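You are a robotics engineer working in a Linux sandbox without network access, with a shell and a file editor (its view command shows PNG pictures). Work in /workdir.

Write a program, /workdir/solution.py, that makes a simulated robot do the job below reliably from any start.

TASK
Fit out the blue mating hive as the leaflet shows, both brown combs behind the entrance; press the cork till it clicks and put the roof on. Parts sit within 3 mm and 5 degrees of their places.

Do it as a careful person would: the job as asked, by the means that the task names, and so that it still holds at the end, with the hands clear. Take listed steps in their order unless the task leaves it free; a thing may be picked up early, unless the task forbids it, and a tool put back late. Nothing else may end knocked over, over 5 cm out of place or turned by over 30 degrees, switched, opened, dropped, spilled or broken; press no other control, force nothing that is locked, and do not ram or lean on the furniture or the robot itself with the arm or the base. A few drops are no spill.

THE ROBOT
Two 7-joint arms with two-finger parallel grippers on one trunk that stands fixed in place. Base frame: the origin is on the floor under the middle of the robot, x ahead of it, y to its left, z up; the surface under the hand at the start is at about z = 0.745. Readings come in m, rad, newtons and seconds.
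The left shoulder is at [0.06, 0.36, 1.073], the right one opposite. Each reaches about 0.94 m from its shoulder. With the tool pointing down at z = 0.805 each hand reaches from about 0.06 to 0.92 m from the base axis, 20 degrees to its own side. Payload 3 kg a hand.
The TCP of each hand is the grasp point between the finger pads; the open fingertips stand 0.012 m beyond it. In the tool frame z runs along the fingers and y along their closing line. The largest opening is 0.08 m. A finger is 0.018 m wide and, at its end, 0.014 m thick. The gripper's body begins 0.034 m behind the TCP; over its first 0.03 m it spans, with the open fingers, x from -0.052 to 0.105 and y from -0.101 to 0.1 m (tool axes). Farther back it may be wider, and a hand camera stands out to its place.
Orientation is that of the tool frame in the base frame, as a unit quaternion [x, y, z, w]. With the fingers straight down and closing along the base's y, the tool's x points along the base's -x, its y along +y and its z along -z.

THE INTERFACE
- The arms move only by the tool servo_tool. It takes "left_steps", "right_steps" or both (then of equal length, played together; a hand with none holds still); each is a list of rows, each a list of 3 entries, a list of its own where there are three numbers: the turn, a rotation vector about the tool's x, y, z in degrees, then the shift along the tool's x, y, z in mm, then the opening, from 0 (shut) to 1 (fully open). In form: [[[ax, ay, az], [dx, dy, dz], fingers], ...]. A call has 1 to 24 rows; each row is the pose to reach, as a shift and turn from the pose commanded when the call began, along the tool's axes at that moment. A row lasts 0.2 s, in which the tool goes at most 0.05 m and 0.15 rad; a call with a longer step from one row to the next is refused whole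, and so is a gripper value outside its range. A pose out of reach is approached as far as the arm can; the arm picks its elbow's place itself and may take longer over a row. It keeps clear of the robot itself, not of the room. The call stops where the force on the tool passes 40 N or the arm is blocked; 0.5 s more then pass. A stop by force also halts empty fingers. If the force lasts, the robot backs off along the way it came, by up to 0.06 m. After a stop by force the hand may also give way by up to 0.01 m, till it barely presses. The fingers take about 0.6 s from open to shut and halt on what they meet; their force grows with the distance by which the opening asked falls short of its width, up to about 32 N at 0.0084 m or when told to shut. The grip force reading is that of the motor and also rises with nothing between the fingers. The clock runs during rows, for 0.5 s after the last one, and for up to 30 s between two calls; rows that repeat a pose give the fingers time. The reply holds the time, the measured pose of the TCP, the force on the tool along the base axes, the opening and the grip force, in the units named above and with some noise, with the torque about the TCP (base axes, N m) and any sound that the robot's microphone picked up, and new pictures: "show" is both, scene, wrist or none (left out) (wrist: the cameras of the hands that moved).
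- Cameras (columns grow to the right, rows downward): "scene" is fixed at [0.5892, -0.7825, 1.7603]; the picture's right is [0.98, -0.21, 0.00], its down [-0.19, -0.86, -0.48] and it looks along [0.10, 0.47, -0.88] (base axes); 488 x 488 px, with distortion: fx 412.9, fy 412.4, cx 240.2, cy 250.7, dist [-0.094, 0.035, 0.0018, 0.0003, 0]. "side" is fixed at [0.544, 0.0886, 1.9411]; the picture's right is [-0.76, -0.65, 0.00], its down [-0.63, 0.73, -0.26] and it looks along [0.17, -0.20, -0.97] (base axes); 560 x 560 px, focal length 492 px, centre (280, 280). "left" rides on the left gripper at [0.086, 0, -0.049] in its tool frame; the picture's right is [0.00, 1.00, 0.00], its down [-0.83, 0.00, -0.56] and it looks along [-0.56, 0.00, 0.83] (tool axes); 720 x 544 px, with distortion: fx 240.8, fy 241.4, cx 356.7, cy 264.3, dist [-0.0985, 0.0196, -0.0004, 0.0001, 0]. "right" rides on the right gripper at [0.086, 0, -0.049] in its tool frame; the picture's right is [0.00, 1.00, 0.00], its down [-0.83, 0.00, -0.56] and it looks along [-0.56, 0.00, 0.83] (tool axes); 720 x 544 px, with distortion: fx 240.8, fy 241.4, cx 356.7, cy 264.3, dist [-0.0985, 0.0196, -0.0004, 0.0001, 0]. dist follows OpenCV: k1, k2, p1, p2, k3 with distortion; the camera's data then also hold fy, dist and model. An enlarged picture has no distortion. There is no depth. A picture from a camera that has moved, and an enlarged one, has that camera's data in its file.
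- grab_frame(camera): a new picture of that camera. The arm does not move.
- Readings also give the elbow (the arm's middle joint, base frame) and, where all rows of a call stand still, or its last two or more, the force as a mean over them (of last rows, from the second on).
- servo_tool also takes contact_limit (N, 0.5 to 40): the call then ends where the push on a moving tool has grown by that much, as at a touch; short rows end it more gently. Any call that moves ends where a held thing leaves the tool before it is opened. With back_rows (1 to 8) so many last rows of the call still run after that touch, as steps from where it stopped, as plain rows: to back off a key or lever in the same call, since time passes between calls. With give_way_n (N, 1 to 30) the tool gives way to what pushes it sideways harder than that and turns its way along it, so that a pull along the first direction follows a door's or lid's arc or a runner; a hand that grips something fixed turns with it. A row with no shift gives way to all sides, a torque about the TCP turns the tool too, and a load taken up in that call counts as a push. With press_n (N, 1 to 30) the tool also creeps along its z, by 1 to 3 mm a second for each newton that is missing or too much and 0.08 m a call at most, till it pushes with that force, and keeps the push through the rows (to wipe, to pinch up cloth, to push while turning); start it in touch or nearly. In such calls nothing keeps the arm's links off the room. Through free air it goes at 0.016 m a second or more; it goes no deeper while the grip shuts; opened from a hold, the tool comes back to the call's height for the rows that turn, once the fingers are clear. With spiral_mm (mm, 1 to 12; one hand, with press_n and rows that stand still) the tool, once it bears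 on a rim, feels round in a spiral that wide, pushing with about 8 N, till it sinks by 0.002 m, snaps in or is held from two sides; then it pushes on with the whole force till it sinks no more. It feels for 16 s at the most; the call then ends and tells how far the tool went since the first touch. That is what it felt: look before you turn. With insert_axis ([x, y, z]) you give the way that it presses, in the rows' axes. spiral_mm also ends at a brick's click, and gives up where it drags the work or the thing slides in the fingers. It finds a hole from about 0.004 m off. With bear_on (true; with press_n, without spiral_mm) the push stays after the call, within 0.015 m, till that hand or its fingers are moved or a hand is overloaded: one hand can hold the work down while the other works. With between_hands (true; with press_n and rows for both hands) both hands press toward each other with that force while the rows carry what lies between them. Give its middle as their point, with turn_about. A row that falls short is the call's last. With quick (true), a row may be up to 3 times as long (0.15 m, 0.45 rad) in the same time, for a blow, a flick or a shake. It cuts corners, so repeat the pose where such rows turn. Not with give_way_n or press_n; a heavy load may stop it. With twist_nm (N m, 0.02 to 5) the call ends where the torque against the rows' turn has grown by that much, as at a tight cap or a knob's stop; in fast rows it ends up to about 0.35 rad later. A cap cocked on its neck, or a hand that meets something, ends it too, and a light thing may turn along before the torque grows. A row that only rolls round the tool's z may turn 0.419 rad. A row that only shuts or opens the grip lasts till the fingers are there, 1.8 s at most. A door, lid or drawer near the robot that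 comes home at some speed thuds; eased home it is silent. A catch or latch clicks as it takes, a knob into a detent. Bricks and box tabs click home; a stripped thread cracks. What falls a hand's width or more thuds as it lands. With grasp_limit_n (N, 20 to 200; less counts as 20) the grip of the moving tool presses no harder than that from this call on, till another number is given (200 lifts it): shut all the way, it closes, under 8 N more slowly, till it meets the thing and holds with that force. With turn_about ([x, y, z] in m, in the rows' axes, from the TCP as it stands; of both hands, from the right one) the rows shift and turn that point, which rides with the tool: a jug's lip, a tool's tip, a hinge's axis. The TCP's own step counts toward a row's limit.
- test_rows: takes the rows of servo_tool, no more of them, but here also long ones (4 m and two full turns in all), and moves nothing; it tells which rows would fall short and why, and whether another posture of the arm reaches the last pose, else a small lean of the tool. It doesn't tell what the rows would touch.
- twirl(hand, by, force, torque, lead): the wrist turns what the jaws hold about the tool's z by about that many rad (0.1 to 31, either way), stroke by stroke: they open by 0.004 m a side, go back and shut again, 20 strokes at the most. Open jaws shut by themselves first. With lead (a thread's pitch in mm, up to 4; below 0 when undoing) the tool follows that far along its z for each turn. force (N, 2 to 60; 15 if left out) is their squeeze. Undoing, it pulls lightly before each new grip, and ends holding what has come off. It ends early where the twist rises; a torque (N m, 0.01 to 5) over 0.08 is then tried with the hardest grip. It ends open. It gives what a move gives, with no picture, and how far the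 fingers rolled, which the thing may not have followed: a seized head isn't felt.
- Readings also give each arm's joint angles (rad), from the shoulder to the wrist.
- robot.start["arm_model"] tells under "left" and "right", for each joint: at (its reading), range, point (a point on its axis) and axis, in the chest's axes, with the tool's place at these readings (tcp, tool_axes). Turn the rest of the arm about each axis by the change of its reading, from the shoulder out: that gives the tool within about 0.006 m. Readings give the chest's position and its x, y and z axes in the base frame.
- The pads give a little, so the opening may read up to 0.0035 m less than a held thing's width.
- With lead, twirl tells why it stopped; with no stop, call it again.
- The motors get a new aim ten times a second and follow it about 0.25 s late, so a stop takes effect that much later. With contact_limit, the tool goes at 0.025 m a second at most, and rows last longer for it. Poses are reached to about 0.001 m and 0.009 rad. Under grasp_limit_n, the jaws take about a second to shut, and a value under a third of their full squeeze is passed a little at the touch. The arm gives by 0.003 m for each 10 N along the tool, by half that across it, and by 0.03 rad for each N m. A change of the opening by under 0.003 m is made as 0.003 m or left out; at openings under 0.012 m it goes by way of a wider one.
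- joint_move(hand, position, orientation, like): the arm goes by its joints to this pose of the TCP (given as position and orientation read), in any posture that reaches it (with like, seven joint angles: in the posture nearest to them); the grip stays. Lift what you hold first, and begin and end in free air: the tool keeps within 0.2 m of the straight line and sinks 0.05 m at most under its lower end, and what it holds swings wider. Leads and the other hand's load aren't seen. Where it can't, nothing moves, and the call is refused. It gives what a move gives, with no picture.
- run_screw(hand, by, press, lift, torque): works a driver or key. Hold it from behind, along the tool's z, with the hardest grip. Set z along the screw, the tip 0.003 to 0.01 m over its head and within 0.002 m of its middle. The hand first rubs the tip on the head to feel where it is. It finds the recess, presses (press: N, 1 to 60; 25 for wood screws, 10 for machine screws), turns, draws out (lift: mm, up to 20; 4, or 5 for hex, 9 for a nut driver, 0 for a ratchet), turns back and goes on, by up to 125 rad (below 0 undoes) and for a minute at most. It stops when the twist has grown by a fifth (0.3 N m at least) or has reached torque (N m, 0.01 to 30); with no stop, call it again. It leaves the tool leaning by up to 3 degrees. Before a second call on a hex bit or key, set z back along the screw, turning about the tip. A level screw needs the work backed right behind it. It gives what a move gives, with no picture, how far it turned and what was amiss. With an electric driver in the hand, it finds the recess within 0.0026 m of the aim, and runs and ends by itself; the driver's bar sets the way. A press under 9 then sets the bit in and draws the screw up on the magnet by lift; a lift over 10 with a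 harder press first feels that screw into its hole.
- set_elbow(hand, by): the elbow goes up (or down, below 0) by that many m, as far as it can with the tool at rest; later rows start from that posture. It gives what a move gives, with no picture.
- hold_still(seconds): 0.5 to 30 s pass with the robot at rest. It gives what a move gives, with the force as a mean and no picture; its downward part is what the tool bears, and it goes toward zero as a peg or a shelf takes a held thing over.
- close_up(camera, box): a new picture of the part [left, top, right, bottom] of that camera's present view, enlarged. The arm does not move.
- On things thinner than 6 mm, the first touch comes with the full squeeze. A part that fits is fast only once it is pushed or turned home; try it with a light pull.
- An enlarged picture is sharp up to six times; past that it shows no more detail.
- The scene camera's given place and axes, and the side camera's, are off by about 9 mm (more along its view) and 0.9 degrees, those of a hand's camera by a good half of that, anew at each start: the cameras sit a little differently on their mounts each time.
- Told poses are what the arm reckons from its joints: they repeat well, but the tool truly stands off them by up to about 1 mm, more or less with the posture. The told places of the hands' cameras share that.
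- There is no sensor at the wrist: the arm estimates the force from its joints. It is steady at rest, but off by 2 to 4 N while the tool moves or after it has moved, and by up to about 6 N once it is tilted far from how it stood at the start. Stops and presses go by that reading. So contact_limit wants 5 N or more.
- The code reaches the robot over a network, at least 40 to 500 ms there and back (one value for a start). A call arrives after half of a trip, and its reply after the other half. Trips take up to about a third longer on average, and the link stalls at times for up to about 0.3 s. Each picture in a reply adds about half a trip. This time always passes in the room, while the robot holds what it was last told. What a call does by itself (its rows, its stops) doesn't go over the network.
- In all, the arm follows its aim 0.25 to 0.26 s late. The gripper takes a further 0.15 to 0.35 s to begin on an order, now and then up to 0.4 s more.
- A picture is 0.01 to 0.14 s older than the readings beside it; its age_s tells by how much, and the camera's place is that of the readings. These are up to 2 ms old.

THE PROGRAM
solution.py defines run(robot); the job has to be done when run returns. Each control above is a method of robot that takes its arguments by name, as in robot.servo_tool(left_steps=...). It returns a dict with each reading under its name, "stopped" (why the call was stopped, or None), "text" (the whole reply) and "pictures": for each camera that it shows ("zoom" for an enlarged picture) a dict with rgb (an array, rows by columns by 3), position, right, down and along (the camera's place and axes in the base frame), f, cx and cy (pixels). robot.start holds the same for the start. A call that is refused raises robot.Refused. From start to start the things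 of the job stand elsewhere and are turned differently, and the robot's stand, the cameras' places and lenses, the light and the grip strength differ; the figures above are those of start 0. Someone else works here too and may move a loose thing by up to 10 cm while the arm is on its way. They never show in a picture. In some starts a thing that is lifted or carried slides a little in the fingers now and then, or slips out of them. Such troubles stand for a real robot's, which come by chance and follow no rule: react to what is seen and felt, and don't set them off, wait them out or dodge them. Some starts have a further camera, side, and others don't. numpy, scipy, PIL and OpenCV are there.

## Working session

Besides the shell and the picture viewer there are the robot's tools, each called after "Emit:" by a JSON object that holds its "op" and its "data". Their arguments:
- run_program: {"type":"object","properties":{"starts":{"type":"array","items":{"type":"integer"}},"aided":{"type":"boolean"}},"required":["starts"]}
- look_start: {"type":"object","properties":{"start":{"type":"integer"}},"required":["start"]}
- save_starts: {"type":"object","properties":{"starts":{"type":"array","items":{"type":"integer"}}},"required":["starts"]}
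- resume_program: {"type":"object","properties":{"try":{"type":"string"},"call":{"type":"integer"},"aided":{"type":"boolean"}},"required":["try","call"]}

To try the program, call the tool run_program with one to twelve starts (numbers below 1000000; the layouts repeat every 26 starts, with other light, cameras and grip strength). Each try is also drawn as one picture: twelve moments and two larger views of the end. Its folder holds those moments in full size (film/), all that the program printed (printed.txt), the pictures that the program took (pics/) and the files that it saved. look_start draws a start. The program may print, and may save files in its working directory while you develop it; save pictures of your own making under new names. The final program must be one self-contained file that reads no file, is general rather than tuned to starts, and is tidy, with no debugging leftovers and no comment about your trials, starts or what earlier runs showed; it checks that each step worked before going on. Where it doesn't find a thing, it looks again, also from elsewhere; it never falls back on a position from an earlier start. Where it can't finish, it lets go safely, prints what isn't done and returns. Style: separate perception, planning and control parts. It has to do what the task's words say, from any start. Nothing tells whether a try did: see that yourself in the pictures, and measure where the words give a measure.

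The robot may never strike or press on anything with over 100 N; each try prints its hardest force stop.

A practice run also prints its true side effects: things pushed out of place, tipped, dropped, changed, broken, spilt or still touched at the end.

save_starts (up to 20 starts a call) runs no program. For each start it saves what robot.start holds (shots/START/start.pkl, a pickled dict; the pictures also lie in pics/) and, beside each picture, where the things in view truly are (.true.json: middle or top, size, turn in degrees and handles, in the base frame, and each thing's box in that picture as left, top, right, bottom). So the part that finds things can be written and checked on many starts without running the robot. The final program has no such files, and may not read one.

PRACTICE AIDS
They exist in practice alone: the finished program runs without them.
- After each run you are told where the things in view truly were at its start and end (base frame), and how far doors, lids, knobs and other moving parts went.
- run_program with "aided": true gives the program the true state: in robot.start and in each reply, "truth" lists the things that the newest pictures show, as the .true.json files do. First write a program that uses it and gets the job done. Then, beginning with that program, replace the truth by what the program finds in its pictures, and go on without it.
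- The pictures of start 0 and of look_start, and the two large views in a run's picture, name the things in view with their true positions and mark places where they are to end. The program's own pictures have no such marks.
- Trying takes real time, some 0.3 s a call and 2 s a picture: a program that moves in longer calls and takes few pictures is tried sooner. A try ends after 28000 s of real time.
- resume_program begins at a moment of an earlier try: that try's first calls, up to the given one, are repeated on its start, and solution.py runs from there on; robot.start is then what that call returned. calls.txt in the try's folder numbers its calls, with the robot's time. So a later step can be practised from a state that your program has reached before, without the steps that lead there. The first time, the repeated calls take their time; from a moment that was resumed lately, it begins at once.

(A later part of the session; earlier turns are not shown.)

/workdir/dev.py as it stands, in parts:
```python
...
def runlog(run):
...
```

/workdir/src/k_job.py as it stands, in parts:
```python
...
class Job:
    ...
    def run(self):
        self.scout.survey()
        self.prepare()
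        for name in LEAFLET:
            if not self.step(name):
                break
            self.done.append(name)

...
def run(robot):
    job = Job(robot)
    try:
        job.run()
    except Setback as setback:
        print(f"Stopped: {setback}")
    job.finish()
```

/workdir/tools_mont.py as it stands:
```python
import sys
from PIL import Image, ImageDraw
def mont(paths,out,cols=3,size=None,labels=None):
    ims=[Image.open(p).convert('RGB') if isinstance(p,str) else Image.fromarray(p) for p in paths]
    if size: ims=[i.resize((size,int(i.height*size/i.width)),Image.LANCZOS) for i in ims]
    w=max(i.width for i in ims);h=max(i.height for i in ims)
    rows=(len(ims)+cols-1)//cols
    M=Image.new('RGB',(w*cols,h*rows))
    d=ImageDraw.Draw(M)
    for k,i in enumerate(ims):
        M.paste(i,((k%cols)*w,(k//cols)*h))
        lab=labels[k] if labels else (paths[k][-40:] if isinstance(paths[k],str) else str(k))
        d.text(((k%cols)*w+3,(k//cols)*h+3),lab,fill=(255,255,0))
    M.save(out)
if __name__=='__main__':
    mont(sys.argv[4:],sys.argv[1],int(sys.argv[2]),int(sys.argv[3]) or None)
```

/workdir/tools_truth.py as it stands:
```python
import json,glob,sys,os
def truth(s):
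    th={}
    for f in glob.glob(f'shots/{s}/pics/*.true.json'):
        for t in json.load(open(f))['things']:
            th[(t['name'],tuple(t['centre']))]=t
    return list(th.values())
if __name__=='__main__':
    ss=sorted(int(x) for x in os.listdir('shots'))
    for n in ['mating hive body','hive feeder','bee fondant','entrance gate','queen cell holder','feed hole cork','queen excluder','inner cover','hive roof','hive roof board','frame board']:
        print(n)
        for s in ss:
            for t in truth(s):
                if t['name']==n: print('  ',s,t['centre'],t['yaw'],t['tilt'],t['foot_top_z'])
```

```bash
cd /workdir && cat src/d_finding.py src/e_world.py; cat /tmp/t29/a.txt | cut -c1-150
```

```text
# ======================================================================================
# Perception, part 2: guessing where a thing is, and picking the guess that fits
# ======================================================================================

WORK_AREA = np.array([[0.42, -0.9], [1.1, 0.55]])
DIRECTIONS = 12


def set_down(solid, at, level):
    return moved(at, EZ * (level - apply(at, solid.points)[:, 2].min()))


@functools.lru_cache(maxsize=None)
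def level_edges(solid, up):
    """For a solid lying with this direction up: its pose, points on the rims of its top faces, their directions."""
    lying = set_down(solid, pose(align(up, EZ)), 0)
    normals = solid.edge_normals @ lying[:3, :3].T
    rims = (normals[..., 2].max(1) > 0.999) & (normals[..., 2].min(1) < 0.99)
    ends, outward = apply(lying, solid.points[solid.edge_ends[rims]]), unit(normals[rims].sum(1) * (1, 1, 0))
    lengths = np.linalg.norm(ends[:, 1] - ends[:, 0], axis=1)
    along = (np.arange(140) + 0.5) / 140 * lengths.sum()
    edge = np.searchsorted(np.cumsum(lengths), along)
    share = (np.cumsum(lengths)[edge] - along) / lengths[edge]
    points, outward = ends[edge, 0] + share[:, None] * (ends[edge, 1] - ends[edge, 0]), outward[edge]
    beside = points + 0.3 * MM * np.array([EZ - outward, outward + 0.03 * EZ])
    bare = (solid.gaps(apply(inverse(lying), beside), MM) > 0).all(0)
    return lying, points[bare], np.arctan2(outward[bare, 0], -outward[bare, 1])


def edge_evidence(view, hidden, level, corner, shape, step):
    """A plan of the edges in a view, one layer for each direction, as if they all lay at this level."""
    pixels, tangents, plainness = view.edges
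    points = view.on_level(pixels, level)
    way = view.on_level(pixels + tangents, level) - points
    layers = np.arctan2(way[:, 1], way[:, 0]) / np.pi * DIRECTIONS
    cells = np.rint((points[:, :2] - corner) / step).astype(int)
    inside = np.all((cells >= 0) & (cells < shape), axis=1) & ~hidden[tuple(pixels.astype(int).T[::-1])]
    evidence = np.zeros((DIRECTIONS, *shape), np.float32)
    for rounded in (np.floor, np.ceil):
        index = (rounded(layers[inside]).astype(int) % DIRECTIONS, *cells[inside].T)
        np.maximum.at(evidence, index, plainness[inside])
    wide = np.array([cv2.blur(cv2.dilate(layer, np.ones((3, 3))), (3, 3)) for layer in evidence])
    return wide - 0.8 * np.array([cv2.blur(layer, (11, 11)) for layer in wide])


def scan(kind, up, view, others, base, count):
    """Poses on a level base at which the rims of the thing's top faces lie on edges of the picture."""
    lying, points, angles = level_edges(kind.solid, tuple(up))
    radius = np.linalg.norm(points[:, :2], axis=1).max()
    step = float(np.clip(radius / 22, 1.5 * MM, 4 * MM))
    seen = view.on_level(np.array(list(itertools.product(*zip((0, 0), view.size)))), base)[:, :2]
    low, high = np.clip(seen.min(0), *WORK_AREA), np.clip(seen.max(0), *WORK_AREA)
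    rim, shape = int(radius / step) + 2, ((high - low) / step).astype(int) + 1
    levels = np.round(points[:, 2] / step) * step
    hidden = view.covered(others, lambda _, corners: corners[:, 2].max() > base + levels.max())
    evidence = {level: edge_evidence(view, hidden, base + level, low - rim * step, shape + 2 * rim, step)
                for level in set(levels)}
    spins = kind.spins if abs(up[2]) > 0.9 else 1
    yaws = np.arange(0, 2 * np.pi / spins, 1.5 * step / radius) if spins < ROUND else [0.0]
    scores = np.zeros((len(yaws), *shape), np.float32)
    for score, yaw in zip(scores, yaws):
        cells = np.rint(points @ rot(EZ, yaw).T / step).astype(int) + rim
        layers = np.rint((angles + yaw) / np.pi * DIRECTIONS).astype(int) % DIRECTIONS
        for (x, y, _), layer, level in zip(cells, layers, levels):
            score += evidence[level][layer, x:x + shape[0], y:y + shape[1]]
    peaks = np.argwhere(scores == ndimage.maximum_filter(scores, 7, mode=("wrap", "nearest", "nearest")))
    peaks = peaks[np.argsort(-scores[tuple(peaks.T)])[:count]]
    return [upright(*(low + step * np.array([x, y])), base, yaws[k]) @ lying for k, x, y in peaks]


@dataclass
class Blob:
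    """A patch of a thing's colour in a view."""
    view: View
    rim: np.ndarray

    def spot(self, height=TABLE + 30 * MM):
        return self.view.on_level((self.rim.min(0) + self.rim.max(0)) / 2, height)

    def tangent_planes(self):
        """Planes through the camera that touch the patch all round: outward normals and offsets."""
        angles = np.arange(16) * np.pi / 8
        ways = np.column_stack([np.cos(angles), np.sin(angles)])
        extents = ((self.rim - self.view.centre) @ ways.T).max(0) + 0.5
        normals = unit(np.column_stack([ways, -extents / self.view.focal])) @ self.view.camera[:3, :3].T
        return normals, normals @ self.view.camera[:3, 3]


@functools.lru_cache(maxsize=None)
def coloured_points(kind):
    return np.vstack([piece.points for piece in kind.solid.pieces if piece.material == kind.colour])


def blobs(kind, view, others, strictness):
    """The patches of the thing's colour that are about its size and aren't known things."""
    explained = view.covered(others, lambda piece, _: piece.material == kind.colour)
    mask = ((likeness(kind.colour, view.smooth) > strictness) & ~explained).astype(np.uint8)
    for operation, size in ((cv2.MORPH_CLOSE, 3), (cv2.MORPH_OPEN, 5)):
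        mask = cv2.morphologyEx(mask, operation, np.ones((size, size)))
    across = 2 * np.linalg.norm(coloured_points(kind) - coloured_points(kind).mean(0), axis=1).max()
    found = []
    for contour in cv2.findContours(mask, cv2.RETR_EXTERNAL, cv2.CHAIN_APPROX_SIMPLE)[0]:
        blob = Blob(view, contour[:, 0] + 0.5)
        spot = blob.spot()
        size = np.sqrt(cv2.contourArea(contour)) * view.pixel_size(spot) / across
        if 0.2 < size < 1.4 and np.all((spot[:2] > WORK_AREA[0]) & (spot[:2] < WORK_AREA[1])):
            found.append((abs(np.log(size / 0.6)), blob))
    return [blob for _, blob in sorted(found, key=lambda pair: pair[0])]


@functools.lru_cache(maxsize=None)
def orientations(spins):
    """Rotations about 20 degrees apart that cover all the ways in which a thing can lie."""
    ups = [rot(EZ, azimuth) @ rot(EY, polar) @ EZ for polar in np.arange(9) * np.pi / 8
           for azimuth in np.arange(0, 2 * np.pi / spins - 1e-6, np.pi / 2 / max(round(4 * np.sin(polar)), 1e-6))]
    return np.array([rot(EZ, yaw) @ align(up, EZ) for up in ups for yaw in np.arange(18) * np.pi / 9])


def poses_from_blobs(kind, patches, count):
    """Poses at which the thing's coloured part fills the same patch in all these views."""
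    normals, offsets = (np.concatenate(part) for part in zip(*(patch.tangent_planes() for patch in patches)))
    turns = orientations(kind.spins)
    room = offsets - (coloured_points(kind) @ turns.transpose(0, 2, 1) @ normals.T).max(1)
    lowest = (turns[:, 2] @ kind.solid.points.T).min(1)
    normals, room = np.vstack([normals, EZ]), np.column_stack([room, TABLE + BOARD / 2 - lowest])
    weights, scale = np.ones_like(room), 0.04 * kind.solid.radius + 0.5 * MM
    for _ in range(4):
        weights[:, -1] = 0.1
        weighted = normals.T * weights[:, None]
        places = np.linalg.solve(weighted @ normals, weighted @ room[..., None])[..., 0]
        beyond = (places @ normals.T - room) / scale
        weights = 1 / (1 + np.where(beyond > 0, beyond, beyond / 2) ** 2)
    costs = np.log1p(beyond ** 2).sum(1) + np.maximum(TABLE - places[:, 2] - lowest, 0) / (2 * MM)
    return [pose(turns[k], places[k]) for k in np.argsort(costs)[:count]]


def colour_guesses(kind, views, others):
    """A list of guesses for each patch of the thing's colour."""
    for strictness in (0.85, 0.5) if kind.colour else ():
        found = [blobs(kind, view, others, strictness) for view in views]
        for blob in interleaved(found)[:3]:
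            def gap(other):
                return min(norm(blob.spot(z) - other.spot(z)) for z in TABLE + np.arange(0, 0.13, 0.01))
            nearest = [min(in_view, key=gap) for in_view in found if in_view]
            yield poses_from_blobs(kind, [other for other in nearest if gap(other) < kind.solid.radius], 10)


def edge_guesses(kind, views, others):
    """A list of guesses for each view and each way in which the thing may lie flat."""
    base, count = (TABLE, 10) if kind.on_table else (TABLE + BOARD, 5 if kind.lid else 3)
    for view, up in itertools.product(views, kind.flats):
        turns = (0, np.pi) if kind.spins == 1 else (0,)
        yield [found @ pose(rot(up, turn)) for found in scan(kind, up, view, others, base, count) for turn in turns]


def interleaved(lists):
    return [item for rank in itertools.zip_longest(*lists) for item in rank if item is not None]


def offset_of(name, at, goal):
    """How far a thing stands off a pose: the way of its middle, and the angle."""
    kind = KINDS[name]
    way = norm(apply(at, kind.solid.centre) - apply(goal, kind.solid.centre))
    if kind.spins == ROUND:
        return way, tilt_of(inverse(at) @ goal)
    return way, min(angle_between(at, twin) for twin in twins_of(name, goal))


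def alike(name, first, second, way=5 * MM, angle=12 * DEG):
    return all(np.less(offset_of(name, first, second), (way, angle)))


def least_gap(points, bodies):
    """How near these points come to the table or the bodies; below zero where they sink in."""
    gaps = [body.solid.gaps(apply(inverse(body.pose), points), 30 * MM).min() for body in bodies]
    return min([points[..., 2].min() - TABLE, *gaps])


def clearance(body, others):
    return least_gap(apply(body.pose, body.solid.skin(body.solid.radius / 8)),
                     [other for other in others if other.name != body.name])


def best_fit(name, guesses, views, others, leeway, resting=False):
    """Of these guesses, the one that fits the views best (and, if so asked, rests on something), or None."""
    def merit(estimate):
        gap = clearance(estimate.body, others) if resting else 0
        unrest = max(max(-gap, gap - BOARD * KINDS[name].lid) - 2.5 * MM, 0)
        return estimate.found_worth * estimate.support ** 3 * np.exp(-unrest / (4 * MM))

    taken = [other.pose for other in others if other.solid is KINDS[name].solid and other.name != name]
    estimates = [Estimate(body_of(name, guess), leeway) for guess in guesses]
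    widest = float(np.clip(KINDS[name].solid.radius / MM / 8, 4, 12))
    for most, reaches, count in ((30, (widest, 0.6 * widest, 2), 80), (6, (0.6 * widest, 3, 1.5, 0.8), 150),
                                 (2, (3, 1.5, 0.8, 0.6), 300)):
        chosen = []
        for estimate in estimates:
            if len(chosen) < most and not any(alike(name, estimate.body.pose, e.body.pose) for e in chosen):
                chosen.append(estimate)
        for estimate in chosen:
            fit([estimate], views, others, reaches, count=count)
        free = [e for e in chosen if not any(alike(name, e.body.pose, other, 12 * MM, 0.5) for other in taken)]
        estimates = sorted(free, key=merit, reverse=True)
    return estimates[0] if estimates else None


def tumbled(name, at):
    """The poses that a squat thing could be mistaken for: turned over about its middle."""
    solid = KINDS[name].solid
    size = solid.high - solid.low
    if KINDS[name].spins == ROUND:
        ups = [EZ, -EZ, *(rot(EZ, yaw) @ EX for yaw in np.arange(12) * np.pi / 6)]
        turns = [at[:3, :3].T @ align(EZ, up) for up in ups]
    else:
        turns = Rotation.create_group("O").as_matrix()
        turns = turns[np.abs(np.abs(turns) @ size - size).max(1) < 13 * MM]
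    return [at @ pose(turn, solid.centre) @ shift(*-solid.centre) for turn in turns]


def recognise(name, views, others, hints=()):
    """The best fit of a thing anywhere in these views, or None."""
    kind = KINDS[name]
    leeway = doubt(20, 0.2, 0.1, 10) if kind.on_table else doubt(20, 10, 15, 15)
    guesses = interleaved([hints, *edge_guesses(kind, views, others), *colour_guesses(kind, views, others)])
    best = best_fit(name, guesses, views, others, leeway, resting=not kind.on_table)
    if best and not (kind.on_table or kind.lid):
        best = best_fit(name, [best.body.pose, *tumbled(name, best.body.pose)], views, others, leeway, resting=True)
    return best
# ======================================================================================
# Perception, part 3: keeping track of the things
# ======================================================================================

CLEAR_LEVEL = TABLE + 0.135     # nothing loose on the table comes near this height
FAIR_SUPPORT, GOOD_SUPPORT = 0.38, 0.62
LEAST_WORTH = 40                # with fewer pixels of edge in view, a thing counts as hidden


class World:
    """What is known to stand on the table."""

    def __init__(self):
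        self.bodies = {}
        self.bases = {}         # for each part that sits in another: that one
        self.unsure = set()     # things that may no longer be where they were seen
        self.table = None       # the sides of an area that is surely table top

    def __getitem__(self, name):
        return self.bodies[name]

    def riders(self, name):
        return [part for rider, base in self.bases.items() if base == name for part in (rider, *self.riders(rider))]

    def root(self, name):
        return self.root(self.bases[name]) if name in self.bases else name

    def without(self, *names):
        return [body for name, body in self.bodies.items() if name not in names]

    def put(self, name, at):
        """Note a thing's pose; what sits in it goes along."""
        if name in self.bodies:
            change = at @ inverse(self[name].pose)
            for rider in self.riders(name):
                self.bodies[rider] = body_of(rider, change @ self[rider].pose)
        self.bodies[name] = body_of(name, at)

    def copy(self):
        twin = World()
        twin.bodies, twin.bases, twin.table = dict(self.bodies), dict(self.bases), self.table
        return twin

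    def mark_table(self):
        """Take the area between the large things, as they stand now, for table top."""
        points = [body.corners if KINDS[name].on_table else body.middle
                  for name, body in self.bodies.items() if KINDS[name].on_table or KINDS[name].lid]
        self.table = ConvexHull(np.vstack(points)[:, :2]).equations

    def overhang(self, points):
        """How far each point lies outside the known table top."""
        return (points[..., :2] @ self.table[:, :2].T + self.table[:, 2]).max(-1)

    def table_spots(self):
        grid = np.array(list(itertools.product(*map(np.arange, *WORK_AREA, [15 * MM] * 2), [TABLE])))
        return grid[self.overhang(grid) < -10 * MM]

    def take(self, name):
        self.bases.pop(name, None)
        return self.bodies.pop(name)

    def goal(self, where):
        return self[where.base].pose @ where.seat if where.base else where.seat

    def stands(self, name):
< truncated lines 294-418 >
    colour, values = KINDS[body.name].colour, []
    for view in views if colour else ():
        pixels = view.project(apply(body.pose, body.solid.skin(3 * MM)))
        _, normal, material, owner = view.hits(pixels, body, others)
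        shown = view.inside(pixels) & (owner == 0) & (normal[:, 2] > 0.7) & (material == colour)
        values += list(likeness(colour, view.sample(view.smooth, pixels))[shown])
    return sum(values) / (len(values) + 5)


def is_down(body, seat):
    """Whether a part has gone all the way down into a seat, whose walls then hold it in place."""
    level = abs((body.middle - body.at(seat).middle)[2]) < 2.2 * MM
    plumb = abs(body.pose[:3, 2] @ seat[:3, 2]) > np.cos(4 * DEG)
    return level and plumb and alike(body.name, body.pose, seat, 8 * MM, 9 * DEG)


def fit_seated(world, name, where, views):
    """The pose of a part that was let go at a place: in its seat, unless it is plainly higher up or aslant."""
    seat, middle, others = world.goal(where), KINDS[name].solid.centre, world.without(name)
    offsets = itertools.product((-3, 0, 3), repeat=2) if where.roomy else [(0, 0)]
    fits = [Estimate(body_of(name, seat @ shift(x * MM, y * MM)), doubt(2, 0.1, 0.1, 2)) for x, y in offsets]
    for estimate in fits:
        fit([estimate], views, others, (3, 2, 1, 0.6, 0.5))
    seated = max(fits, key=lambda estimate: estimate.found_worth)
    guesses = [moved(seat, EZ * height) for height in (0, 6 * MM, 13 * MM, where.entry)]
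    guesses += [moved(seat, EZ * 6 * MM) @ pose(rot(axis, angle * DEG), middle) @ shift(*-middle)
                for axis in (EX, EY) for angle in (-14, 14)]
    caught = best_fit(name, guesses, views, others, doubt(4, 4, 6, 6))
    return caught if caught and caught.support > max(seated.support + 0.1, FAIR_SUPPORT) else seated


def sits(world, name, where, views, least_support):
    """Whether a part that was let go at a place has gone down into it; notes its pose if it shows there."""
    follow_base(world, where.base, views)
    estimate = fit_seated(world, name, where, views)
    if estimate.support <= least_support and colour_share(estimate.body, views, world.without()) <= 0.5:
        return False
    world.put(name, estimate.body.pose)
    world.bases.pop(name, None)
    if is_down(estimate.body, world.goal(where)):
        world.bases[name] = where.base
    return name in world.bases
0 2 (0, 0.91, 0.41) [ 650. -515.  762.] -117 DRAW c=0.8 w=43 lean 12>12 [ 645. -585.] up [-0.    0.91  0.41]->[0.   0.91 0.41]
    r c=10 w=40 lean 36>30 frame board
    r c=2 w=16 lean 30>30 hive
    18s
1 8 (0, 0.91, 0.41) [ 595. -367.  750.] 20 r c=15 w=40 lean 36>30 frame board
    r c=5 w=16 lean 0>0 hive
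    5s
2 7 (0, 0.91, 0.41) [ 608. -467.  750.] 75 r c=13 w=40 lean 36>30 frame board
    r c=4 w=16 lean 0>0 hive
    6s
3 0 (-0.82, 0.57, 0) [ 625. -440.  770.] -100 DRAW c=0.3 w=53 lean 6>6 [ 660. -240.] up [-0.82  0.57 -0.  ]->[-0.78  0.62  0.  ]
    DRAW c=0.3 w=52 lean 18>18 [ 675. -510.] up [-0.78  0.62  0.  ]->[-0.78  0.62  0.  ]
    DRAW c=0.7 w=56 lean 18>18 [ 675. -510.] up [-0.78  0.62  0.  ]->[-0.78  0.62  0.  ]
    DRAW c=1.2 w=52 lean 42>42 [ 675. -510.] up [-0.78  0.62  0.  ]->[-0.78  0.62  0.  ]
    DRAW c=1.9 w=58 lean 6>6 [ 675. -510.] up [-0.78  0.62  0.  ]->[-0.78  0.62  0.  ]
    DRAW c=2.3 w=52 lean 18>18 [ 675. -510.] up [-0.78  0.62  0.  ]->[-0.78  0.62  0.  ]
    DRAW c=2.7 w=56 lean 18>18 [ 675. -510.] up [-0.78  0.62  0.  ]->[-0.78  0.62  0.  ]
    DRAW c=3.2 w=52 lean 42>42 [ 675. -510.] up [-0.78  0.62  0.  ]->[-0.78  0.62  0.  ]
    LOOP
    297s
4 9 (0, -1, 0) [ 656. -290.  756.] 2 DRAW c=0.4 w=16 lean 24>24 [675.  45.] up [-0. -1.  0.]->[-0. -1.  0.]
    DRAW c=0.0 w=16 lean 6>6 [675.  45.] up [-0. -1.  0.]->[-0. -1.  0.]
    DRAW c=0.1 w=20 lean 0>0 [675.  45.] up [-0. -1.  0.]->[-0. -1.  0.]
    DRAW c=0.1 w=16 lean 0>0 [675.  45.] up [-0. -1.  0.]->[-0. -1.  0.]
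    DRAW c=0.1 w=20 lean 0>0 [675.  45.] up [-0. -1.  0.]->[-0. -1.  0.]
    DRAW c=0.0 w=16 lean 0>0 [675.  45.] up [-0. -1.  0.]->[-0. -1.  0.]
    DRAW c=0.1 w=20 lean 0>0 [675.  45.] up [-0. -1.  0.]->[-0. -1.  0.]
    DRAW c=0.1 w=16 lean 0>0 [675.  45.] up [-0. -1.  0.]->[-0. -1.  0.]
    LOOP
    159s
5 2 (0.82, 0.57, 0) [ 645. -512.  770.] 115 DRAW c=0.5 w=52 lean 24>33 [ 630. -315.] up [0.11 0.91 0.39]->[0.   0.91 0.41]
    r c=13 w=40 lean 21>45 frame board
    r c=2 w=16 lean 30>30 hive
    29s
6 8 (0.82, 0.57, 0) [ 641. -305.  758.] 21 r c=28 w=52 lean 25>38 None [ 705. -510.] up [0.   0.91 0.42]->[0.   0.91 0.41]
    r c=14 w=40 lean 36>30 frame board
    r c=5 w=16 lean 0>0 hive
    12s
7 7 (0.82, 0.57, 0) [ 609. -481.  758.] 90 DRAW c=0.1 w=52 lean 6>6 [ 705. -585.] up [0.82 0.57 0.  ]->[0.78 0.62 0.  ]
    DRAW c=0.2 w=53 lean 12>12 [ 705. -585.] up [0.78 0.62 0.  ]->[0.78 0.62 0.  ]
    DRAW c=1.1 w=53 lean 36>36 [ 705. -585.] up [0.78 0.62 0.  ]->[0.78 0.62 0.  ]
    DRAW c=2.2 w=53 lean 12>12 [ 705. -585.] up [0.78 0.62 0.  ]->[0.78 0.62 0.  ]
    DRAW c=2.2 w=52 lean 12>35 [ 705. -585.] up [0.49 0.85 0.21]->[-0.    0.91  0.41]
    r c=10 w=40 lean 36>30 frame board
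    r c=2 w=16 lean 30>30 hive
    131s
8 0 (0, 0.91, 0.41) [ 595. -292.  750.] -44 r c=25 w=40 lean 6>5 None [ 675. -510.] up [0.   0.91 0.42]->[0.   0.91 0.41]
    r c=15 w=40 lean 36>30 frame board
    r c=6 w=16 lean 0>0 hive
    13s
9 9 (-0.82, 0.57, 0) [ 607. -430.  770.] -15 DRAW c=0.1 w=58 lean 6>33 [ 660. -495.] up [-0.32  0.89  0.31]->[0.   0.91 0.41]
    r c=11 w=40 lean 36>30 frame board
    r c=2 w=16 lean 15>15 hive
    28s
10 2 (0, -1, 0) [ 589. -390.  756.] 100 DRAW c=0.0 w=17 lean 0>0 [ 705. -300.] up [ 0. -1.  0.]->[ 0. -1.  0.]
    DRAW c=0.1 w=17 lean 0>0 [ 705. -300.] up [ 0. -1.  0.]->[ 0. -1.  0.]
    DRAW c=0.2 w=20 lean 6>6 [ 705. -300.] up [ 0. -1.  0.]->[ 0. -1.  0.]
    DRAW c=0.0 w=17 lean 0>0 [ 705. -300.] up [ 0. -1.  0.]->[ 0. -1.  0.]
    DRAW c=0.5 w=18 lean 18>18 [ 705. -300.] up [ 0. -1.  0.]->[ 0. -1.  0.]
    DRAW c=0.7 w=20 lean 0>0 [ 705. -300.] up [ 0. -1. -0.]->[ 0. -1. -0.]
    DRAW c=0.5 w=18 lean 12>12 [ 705. -300.] up [ 0. -1. -0.]->[ 0. -1. -0.]
    DRAW c=0.0 w=17 lean 6>6 [ 705. -300.] up [ 0. -1. -0.]->[ 0. -1. -0.]
    LOOP
    181s
11 8 (-0.82, 0.57, 0) [ 609. -366.  758.] 110 DRAW c=0.1 w=52 lean 0>36 [ 705. -510.] up [-0.37  0.88  0.29]->[-0.    0.91  0.41]
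    r c=15 w=40 lean 51>15 frame board
    r c=5 w=16 lean 0>0 hive
    30s
12 7 (0, 0.91, 0.41) [ 662. -351.  750.] 72 shove(inf)
    shove(4.1)
    DRAW c=4.1 w=56 lean 0>0 [ 705. -585.] up [-0.    0.91  0.41]->[-0.    0.91  0.41]
    r c=14 w=40 lean 51>15 frame board
    r c=4 w=16 lean 0>0 hive
    63s
13 0 (0.82, 0.57, 0) [ 653. -413.  770.] 100 DRAW c=0.1 w=53 lean 0>0 [ 675. -510.] up [0.82 0.57 0.  ]->[0.78 0.62 0.  ]
    DRAW c=0.3 w=53 lean 18>18 [ 675. -510.] up [0.78 0.62 0.  ]->[0.78 0.62 0.  ]
    DRAW c=0.6 w=53 lean 24>24 [ 675. -510.] up [0.78 0.62 0.  ]->[0.78 0.62 0.  ]
    DRAW c=1.4 w=57 lean 36>36 [ 675. -510.] up [0.78 0.62 0.  ]->[0.78 0.62 0.  ]
    DRAW c=1.5 w=54 lean 36>36 [ 675. -510.] up [0.78 0.62 0.  ]->[0.78 0.62 0.  ]
    DRAW c=2.3 w=53 lean 18>18 [ 675. -510.] up [0.78 0.62 0.  ]->[0.78 0.62 0.  ]
    DRAW c=2.6 w=53 lean 24>24 [ 675. -510.] up [0.78 0.62 0.  ]->[0.78 0.62 0.  ]
    DRAW c=2.7 w=54 lean 0>0 [ 675. -510.] up [0.78 0.62 0.  ]->[0.78 0.62 0.  ]
    LOOP
    155s
14 9 (0.82, 0.57, 0) [ 585. -300.  758.] -30 r c=28 w=52 lean 25>38 None [ 660. -495.] up [0.   0.91 0.42]->[0.   0.91 0.41]
    r c=14 w=40 lean 21>45 frame board
    r c=2 w=16 lean 15>15 hive
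    13s
15 2 (0, -1, 0) [ 596. -512.  768.] 18 DRAW c=0.0 w=16 lean 0>0 [ 705. -300.] up [ 0. -1.  0.]->[ 0. -1.  0.]
    DRAW c=0.4 w=20 lean 0>0 [ 705. -300.] up [ 0. -1.  0.]->[ 0. -1.  0.]
    DRAW c=0.5 w=18 lean 18>18 [ 705. -300.] up [ 0. -1.  0.]->[ 0. -1.  0.]
    DRAW c=0.6 w=19 lean 6>6 [ 705. -300.] up [ 0. -1.  0.]->[ 0. -1.  0.]
    DRAW c=0.1 w=17 lean 6>6 [ 705. -300.] up [ 0. -1.  0.]->[ 0. -1.  0.]
    DRAW c=0.1 w=17 lean 12>12 [ 645. -585.] up [ 0. -1.  0.]->[ 0. -1.  0.]
    DRAW c=0.4 w=17 lean 24>24 [ 645. -585.] up [ 0. -1.  0.]->[ 0. -1.  0.]
    DRAW c=0.7 w=20 lean 24>24 [ 705. -300.] up [ 0. -1.  0.]->[ 0. -1.  0.]
    LOOP
    136s
16 8 (-0.82, 0.57, 0) [ 625. -382.  758.] 140 DRAW c=0.0 w=52 lean 0>36 [ 705. -510.] up [-0.37  0.88  0.29]->[-0.    0.91  0.41]
    r c=15 w=40 lean 51>15 frame board
    r c=5 w=16 lean 0>0 hive
    27s
17 7 (0, 0.91, 0.41) [ 605. -414.  750.] 9 shove(4.2)
    r c=18 w=40 lean 6>5 None [ 705. -585.] up [0.   0.91 0.42]->[0.   0.91 0.41]
    r c=10 w=40 lean 36>30 frame board
    r c=2 w=16 lean 30>30 hive
    21s
18 0 (0, 0.91, 0.41) [ 578. -324.  750.] 33 r c=24 w=40 lean 6>5 None [ 675. -510.] up [0.   0.91 0.42]->[0.   0.91 0.41]
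    r c=15 w=40 lean 36>30 frame board
    r c=6 w=16 lean 0>0 hive
    10s
19 9 (0, -1, 0) [ 556. -319.  756.] 24 DRAW c=0.1 w=17 lean 6>6 [ 660. -495.] up [-0. -1.  0.]->[-0. -1.  0.]
    DRAW c=0.1 w=17 lean 6>6 [ 660. -495.] up [-0. -1.  0.]->[-0. -1.  0.]
    DRAW c=0.1 w=17 lean 12>12 [ 660. -495.] up [-0. -1.  0.]->[-0. -1.  0.]
    DRAW c=0.3 w=20 lean 6>6 [ 660. -495.] up [-0. -1.  0.]->[-0. -1.  0.]
    DRAW c=0.1 w=17 lean 0>0 [ 660. -495.] up [-0. -1.  0.]->[-0. -1.  0.]
    DRAW c=0.3 w=18 lean 0>0 [ 660. -495.] up [-0. -1.  0.]->[-0. -1.  0.]
    DRAW c=0.3 w=17 lean 18>18 [ 660. -495.] up [-0. -1.  0.]->[-0. -1.  0.]
    DRAW c=0.4 w=17 lean 18>18 [ 660. -495.] up [-0. -1.  0.]->[-0. -1.  0.]
    LOOP
    126s
20 2 (0, -1, 0) [ 601. -511.  768.] -61 DRAW c=0.1 w=17 lean 0>0 [ 645. -585.] up [ 0. -1.  0.]->[ 0. -1.  0.]
    r c=5 w=16 lean 45>45 hive
    10s
21 8 (-0.82, 0.57, 0) [ 618. -419.  758.] 170 DRAW c=0.0 w=52 lean 6>35 [ 705. -510.] up [-0.47  0.85  0.24]->[-0.    0.91  0.41]
    r c=15 w=40 lean 51>15 frame board
    r c=5 w=16 lean 0>0 hive
    18s
22 7 (0, 0.91, 0.41) [ 585. -408.  750.] -18 r c=11 w=40 lean 36>30 frame board
    r c=2 w=16 lean 30>30 hive
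    5s
23 0 (0, -1, 0) [ 610. -421.  768.] 46 DRAW c=0.0 w=16 lean 6>6 [ 675. -510.] up [ 0. -1.  0.]->[ 0. -1.  0.]
    DRAW c=0.2 w=20 lean 0>0 [ 675. -510.] up [ 0. -1.  0.]->[ 0. -1.  0.]
    DRAW c=0.0 w=16 lean 0>0 [ 675. -510.] up [ 0. -1. -0.]->[ 0. -1. -0.]
    DRAW c=0.1 w=20 lean 0>0 [ 675. -510.] up [ 0. -1. -0.]->[ 0. -1. -0.]
    DRAW c=0.0 w=16 lean 6>6 [ 675. -510.] up [ 0. -1. -0.]->[ 0. -1. -0.]
    DRAW c=0.2 w=20 lean 6>6 [ 675. -510.] up [ 0. -1. -0.]->[ 0. -1. -0.]
    DRAW c=0.7 w=16 lean 30>30 [ 675. -510.] up [ 0. -1. -0.]->[ 0. -1. -0.]
    DRAW c=0.2 w=17 lean 12>12 [ 675. -510.] up [ 0. -1. -0.]->[ 0. -1. -0.]
    LOOP
    98s
24 9 (0.82, 0.57, 0) [ 569. -379.  758.] -9 DRAW c=0.2 w=17 lean 12>33 [ 660. -495.] up [0.56 0.8  0.19]->[0.   0.91 0.41]
    r c=11 w=40 lean 36>30 frame board
    r c=2 w=16 lean 15>15 hive
    16s
25 2 (0, -1, 0) [ 660. -445.  768.] 37 STUCK
    24s
26 8 (-0.82, 0.57, 0) [ 640. -389.  758.] 158 DRAW c=0.1 w=53 lean 0>36 [ 705. -510.] up [-0.37  0.88  0.29]->[-0.    0.91  0.41]
    r c=12 w=40 lean 36>30 frame board
    r c=4 w=16 lean 0>0 hive
    21s
27 7 (-0.82, 0.57, 0) [ 675. -479.  770.] -100 DRAW c=1.9 w=53 lean 12>35 [ 705. -585.] up [-0.52  0.83  0.22]->[-0.    0.91  0.41]
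    r c=10 w=40 lean 36>30 frame board
    r c=2 w=16 lean 30>30 hive
    18s
28 0 (0, -1, 0) [ 556. -351.  756.] 19 DRAW c=0.1 w=16 lean 6>6 [ 675. -510.] up [ 0. -1.  0.]->[ 0. -1.  0.]
    DRAW c=0.1 w=20 lean 0>0 [ 675. -510.] up [ 0. -1.  0.]->[ 0. -1.  0.]
    DRAW c=0.0 w=16 lean 0>0 [ 675. -510.] up [ 0. -1.  0.]->[ 0. -1.  0.]
    DRAW c=0.1 w=20 lean 0>0 [ 675. -510.] up [ 0. -1.  0.]->[ 0. -1.  0.]
    DRAW c=0.1 w=16 lean 6>6 [ 675. -510.] up [ 0. -1. -0.]->[ 0. -1. -0.]
    DRAW c=0.1 w=20 lean 6>6 [ 675. -510.] up [ 0. -1. -0.]->[ 0. -1. -0.]
    DRAW c=0.0 w=16 lean 0>0 [ 675. -510.] up [ 0. -1. -0.]->[ 0. -1. -0.]
    DRAW c=0.3 w=20 lean 6>6 [ 675. -510.] up [ 0. -1. -0.]->[ 0. -1. -0.]
    LOOP
    109s
29 9 (0, -1, 0) [ 564. -409.  756.] -15 DRAW c=0.1 w=16 lean 6>6 [ 660. -495.] up [-0. -1.  0.]->[-0. -1.  0.]
    DRAW c=0.2 w=20 lean 0>0 [ 660. -495.] up [-0. -1.  0.]->[-0. -1.  0.]
    DRAW c=0.0 w=16 lean 0>0 [ 660. -495.] up [-0. -1.  0.]->[-0. -1.  0.]
    DRAW c=0.1 w=20 lean 0>0 [ 660. -495.] up [-0. -1.  0.]->[-0. -1.  0.]
    DRAW c=0.0 w=16 lean 6>6 [ 660. -495.] up [-0. -1.  0.]->[-0. -1.  0.]
    DRAW c=0.2 w=20 lean 6>6 [ 660. -495.] up [-0. -1.  0.]->[-0. -1.  0.]
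    DRAW c=0.6 w=20 lean 12>12 [ 660. -495.] up [-0. -1.  0.]->[-0. -1.  0.]
    DRAW c=0.7 w=16 lean 30>30 [ 660. -495.] up [-0. -1.  0.]->[-0. -1.  0.]
    LOOP
    106s
30 2 (0, -1, 0) [ 625. -394.  768.] -122 DRAW c=0.6 w=20 lean 12>12 [ 645. -585.] up [ 0. -1.  0.]->[ 0. -1.  0.]
    r c=5 w=16 lean 45>45 hive
    12s
31 8 (0, 0.91, 0.41) [ 611. -368.  750.] -95 r c=16 w=40 lean 21>45 frame board
    r c=4 w=16 lean 0>0 hive
    4s
32 7 (0, -1, 0) [ 631. -501.  756.] 28 DRAW c=0.1 w=17 lean 0>0 [ 705. -585.] up [ 0. -1.  0.]->[ 0. -1.  0.]
    r c=5 w=16 lean 45>45 hive
    12s
33 0 (0, 0.91, 0.41) [ 581. -371.  750.] 161 shove(4.2)
    r c=25 w=40 lean 6>5 None [ 675. -510.] up [0.   0.91 0.42]->[0.   0.91 0.41]
    r c=15 w=40 lean 36>30 frame board
    r c=6 w=16 lean 0>0 hive
    15s
34 9 (0, 0.91, 0.41) [ 565. -306.  750.] 37 r c=15 w=40 lean 21>45 frame board
    r c=2 w=16 lean 15>15 hive
    4s
35 2 (0, -1, 0) [ 616. -367.  756.] 25 DRAW c=0.0 w=17 lean 0>0 [ 645. -585.] up [ 0. -1.  0.]->[ 0. -1.  0.]
    r c=4 w=16 lean 45>45 hive
    15s
36 8 (0, 0.91, 0.41) [ 649. -412.  762.] -145 DRAW c=0.5 w=41 lean 0>0 [ 705. -510.] up [0.   0.91 0.41]->[0.   0.91 0.41]
    r c=12 w=40 lean 36>30 frame board
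    r c=4 w=16 lean 0>0 hive
    18s
37 7 (-0.82, 0.57, 0) [ 681. -458.  770.] -41 DRAW c=0.1 w=52 lean 0>36 [ 705. -585.] up [-0.37  0.88  0.29]->[-0.    0.91  0.41]
    r c=10 w=40 lean 36>30 frame board
    r c=2 w=16 lean 30>30 hive
    24s
38 0 (0, 0.91, 0.41) [ 586. -329.  750.] 163 DRAW c=1.2 w=41 lean 6>6 [ 660. -240.] up [-0.    0.91  0.41]->[0.   0.91 0.41]
    r c=24 w=40 lean 21>20 None [ 675. -510.] up [0.   0.91 0.42]->[0.   0.91 0.41]
    r c=15 w=40 lean 36>30 frame board
    r c=6 w=16 lean 0>0 hive
    19s
39 9 (-0.82, 0.57, 0) [ 566. -356.  758.] 123 DRAW c=0.1 w=53 lean 0>0 [ 660. -495.] up [-0.82  0.57  0.  ]->[-0.78  0.62  0.  ]
    DRAW c=0.2 w=58 lean 6>6 [ 660. -495.] up [-0.78  0.62  0.  ]->[-0.78  0.62  0.  ]
    DRAW c=0.7 w=54 lean 24>24 [ 660. -495.] up [-0.78  0.62  0.  ]->[-0.78  0.62  0.  ]
    DRAW c=0.4 w=55 lean 18>18 [ 660. -495.] up [-0.78  0.62  0.  ]->[-0.78  0.62  0.  ]
    DRAW c=2.0 w=53 lean 42>42 [ 660. -495.] up [-0.78  0.62  0.  ]->[-0.78  0.62  0.  ]
    DRAW c=2.2 w=58 lean 6>6 [ 660. -495.] up [-0.78  0.62  0.  ]->[-0.78  0.62  0.  ]
    DRAW c=2.7 w=54 lean 24>24 [ 660. -495.] up [-0.78  0.62  0.  ]->[-0.78  0.62  0.  ]
    DRAW c=2.2 w=53 lean 0>0 [ 660. -495.] up [-0.78  0.62  0.  ]->[-0.78  0.62  0.  ]
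    LOOP
    145s
```

```bash
cd /workdir && cat > t30.py <<'EOF'
from dev import *
ims=[];lab=[]
for a in sys.argv[1:]:
    run,*ns=a.split(',');V,ms=runlog(run)
    for n in ns:
        lo,hi=(int(x) for x in (n.split('-')*2)[:2])
        for k in V:
            if lo<=k<=hi: ims.append(V[k].rgb);lab.append(f'{run[-7:]} {k} {V[k].side}')
mont(ims,'v/m.png',int(os.environ.get('C',4)),int(os.environ.get('W',420)),lab);print(lab)
EOF
python3 t30.py 033_start4,1-11,291,300,321 033_start6,1-11,150,171
```

```text
['_start4 2 left', '_start4 4 left', '_start4 7 right', '_start4 9 right', '_start4 11 right', '_start4 291 right', '_start4 300 right', '_start4 321 right', '_start6 2 left', '_start6 4 left', '_start6 7 right', '_start6 9 right', '_start6 11 right', '_start6 150 right', '_start6 171 right']
```

View /workdir/v/m.png

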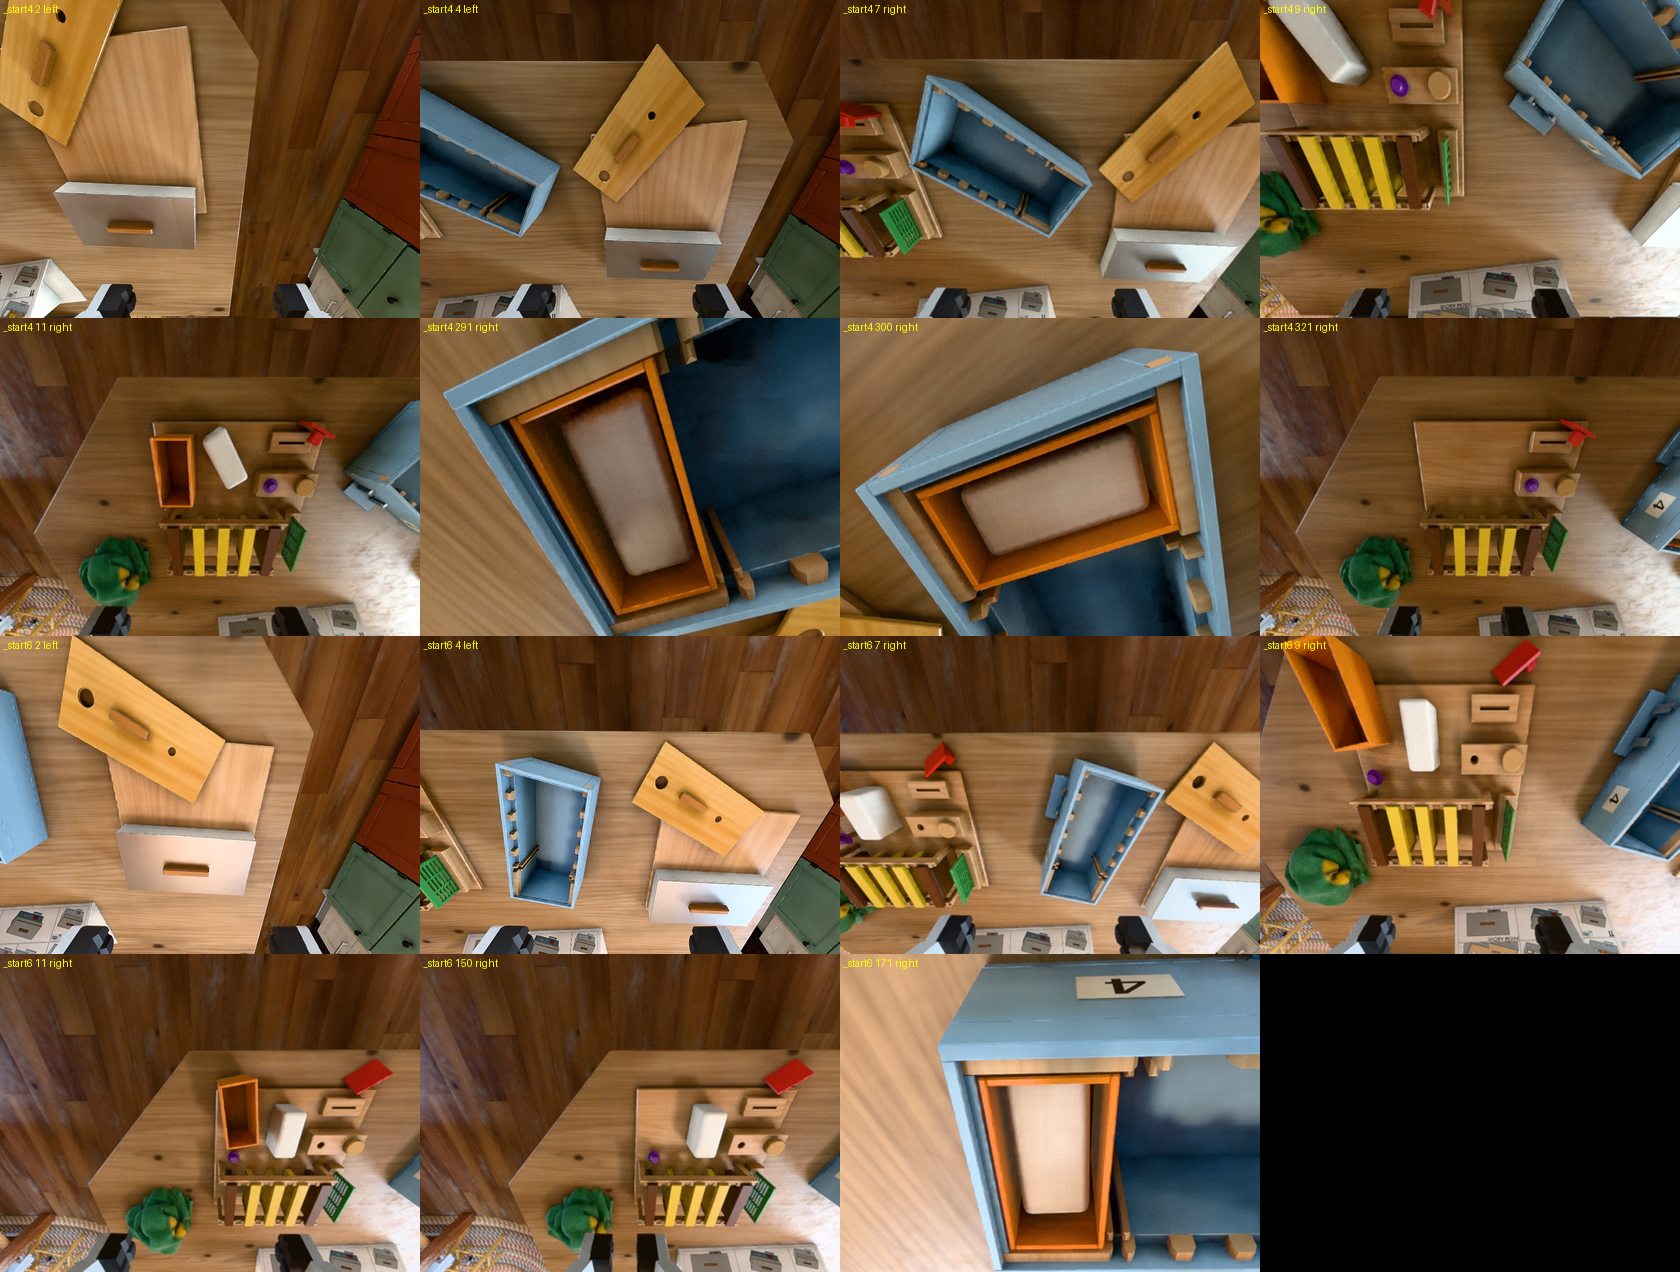

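```bash
cd /workdir && sed -n 62,195p src/e_world.py
```

```text
    def goal(self, where):
        return self[where.base].pose @ where.seat if where.base else where.seat

    def stands(self, name):
        return STANDS.get(KINDS[name], []) if "frame board" in self.bodies else []

    def near_its_place(self, name):
        where = LEAFLET.get(name)
        if not where or not {name, where.base} <= self.bodies.keys():
            return False
        return norm((self[name].middle - self[name].at(self.goal(where)).middle)[:2]) < 30 * MM

    @property
    def ceiling(self):
        """The height above which the way is free."""
        return max([CLEAR_LEVEL, *(body.corners[:, 2].max() + 15 * MM for body in self.bodies.values())])


def leeway_of(name):
    """How far a thing may stand off the pose noted for it, in a close look."""
    return doubt(4, 1, 0.3, 3) if KINDS[name].on_table else doubt(4, 2, 3, 4)


def locate(world, name, views):
    """Look for a thing in its place and its stands, then anywhere in the views; notes it and gives its support."""
    if world.near_its_place(name) and sits(world, name, LEAFLET[name], views, FAIR_SUPPORT):
        return GOOD_SUPPORT
    others, stands = world.without(name, *world.riders(name)), [world.goal(stand) for stand in world.stands(name)]
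    best = best_fit(name, stands, views, others, doubt(3, 1.5, 3, 3))
    if not best or best.support < GOOD_SUPPORT:
        found = recognise(name, views, others, [world[name].pose] if name in world.bodies else [])
        if not best or best.support < FAIR_SUPPORT or (found and found.support > best.support + 0.1 and not alike(
                name, found.body.pose, best.body.pose, 10 * MM, 30 * DEG)):
            best = found
    if not best or best.support < KINDS[name].least_support:
        return 0.0
    world.put(name, best.body.pose)
    world.bases.pop(name, None)
    if any(alike(name, best.body.pose, stand, 8 * MM) for stand in stands):
        world.bases[name] = "frame board"
    if name in LEAFLET and LEAFLET[name].base in world.bodies and is_down(world[name], world.goal(LEAFLET[name])):
        world.bases[name] = LEAFLET[name].base
    return best.support


def follow(world, name, views):
    """Whether a thing may still stand where it was noted; if it shows there, its pose is made more exact."""
    at = world[name].pose
    expected = upright(*at[:2, 3], TABLE, yaw_of(at)) if KINDS[name].on_table else at
    near = Estimate(body_of(name, expected), leeway_of(name))
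    fit([near], views, world.without(name), (6, 4, 2, 1, 0.6, 0.5))
    if near.expected_worth < LEAST_WORTH:
        return True
    if near.support < GOOD_SUPPORT and world.root(name) in (name, "frame board"):
        far = recognise(name, views, world.without(name, *world.riders(name)))
        if far and far.support > max(near.support + 0.1, KINDS[name].least_support) and not alike(
                name, far.body.pose, near.body.pose, 8 * MM):
            world.put(name, far.body.pose)
            return False
    if near.support >= FAIR_SUPPORT:
        world.put(name, near.body.pose)
    return near.support >= FAIR_SUPPORT


def follow_base(world, name, views):
    """Like follow, for a thing that others go into and that may itself sit, with some play, in the hive."""
    root = world.root(name)
    if not follow(world, root, views):
        return False
    if name != root:
        estimate = Estimate(world[name], doubt(1, 0.05, 0.05, 0.7))
        fit([estimate], views, world.without(name), (2.5, 1.5, 1, 0.6, 0.5))
        if estimate.support >= FAIR_SUPPORT:
            world.put(name, estimate.body.pose)
    return True


def support_in(view, body):
    estimate = Estimate(body, doubt(0.1, 0.1, 0.1, 0.1))
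    fit([estimate], [view], (), (0.6,))
    return estimate.support


def fit_mount(mount, hive, near_views, far_views):
    """Set a camera's mount from its views of the hive; gives the hive as they show it, or None if they don't."""
    results = []
    for turn in (0, np.pi) if len(near_views) > 1 else ():
        mount.error = np.zeros(6)
        estimate = Estimate(hive.at(hive.pose @ pose(rot(EZ, turn))), doubt(15, 0.05, 0.02, 5))
        for _ in range(3):
            fit([estimate], near_views, (), (12, 8, 5, 3, 2, 1.2, 0.7, 0.6), [mount], 200)
        results.append((min(support_in(view, estimate.body) for view in near_views), estimate.body, mount.error))
    support, hive, error = max(results, key=lambda result: result[0], default=(0, None, None))
    if support < 0.5:
        mount.error = np.zeros(6)
        return None
    mount.error, estimate = error, Estimate(hive, doubt(15, 0.05, 0.02, 5))
    for _ in range(2):
        fit([estimate], near_views + far_views, (), (5, 3, 2, 1.2, 0.7, 0.6), [mount], 300)
    if min(support_in(view, estimate.body) for view in near_views) > 0.9 * support:
        return estimate.body
    mount.error = error
    return hive


def pin(view, body, others):
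    """Move a view's camera a little, so that it agrees with a body's noted pose; tells whether it then does."""
    view.told, view.mount = view.camera, Mount([1.5 * MM] * 3, 0.25 * DEG)
    estimate = Estimate(body, doubt(0.02, 0.02, 0.01, 0.01))
    fit([estimate], [view], others, (5, 3, 2, 1, 0.7, 0.6), [view.mount])
    return estimate.support >= FAIR_SUPPORT


def fit_load(load, tool, views, others):
    """The pose of the part in the fingers, where it may have slid or swung about their closing line."""
    leeway = np.array([2 * MM, 0.5 * MM, 2.5 * MM, 1 * DEG, 4 * DEG, 1 * DEG])
    in_hand, estimates = inverse(tool) @ load.pose, []
    for swing, slide in itertools.product((0, -8, 8, -18, 18, -30, 30), (0, 7)):
        guess = moved(tool @ pose(rot(EY, swing * DEG)) @ in_hand, -EZ * slide * MM)
        estimates.append(Estimate(load.at(guess), leeway, tool[:3, :3], inverse(in_hand)[:3, 3]))
        fit(estimates[-1:], views, others, (5, 3, 2, 1, 0.6, 0.4))
        if estimates[0].support > GOOD_SUPPORT:
            break
    best = max(estimates, key=lambda estimate: estimate.found_worth * estimate.support)
    return best if best.support > estimates[0].support + 0.1 else estimates[0]


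def colour_share(body, views, others):
    """How much of a body's upturned, coloured surface has that colour in the views."""
    colour, values = KINDS[body.name].colour, []
    for view in views if colour else ():
        pixels = view.project(apply(body.pose, body.solid.skin(3 * MM)))
        _, normal, material, owner = view.hits(pixels, body, others)
        shown = view.inside(pixels) & (owner == 0) & (normal[:, 2] > 0.7) & (material == colour)
```

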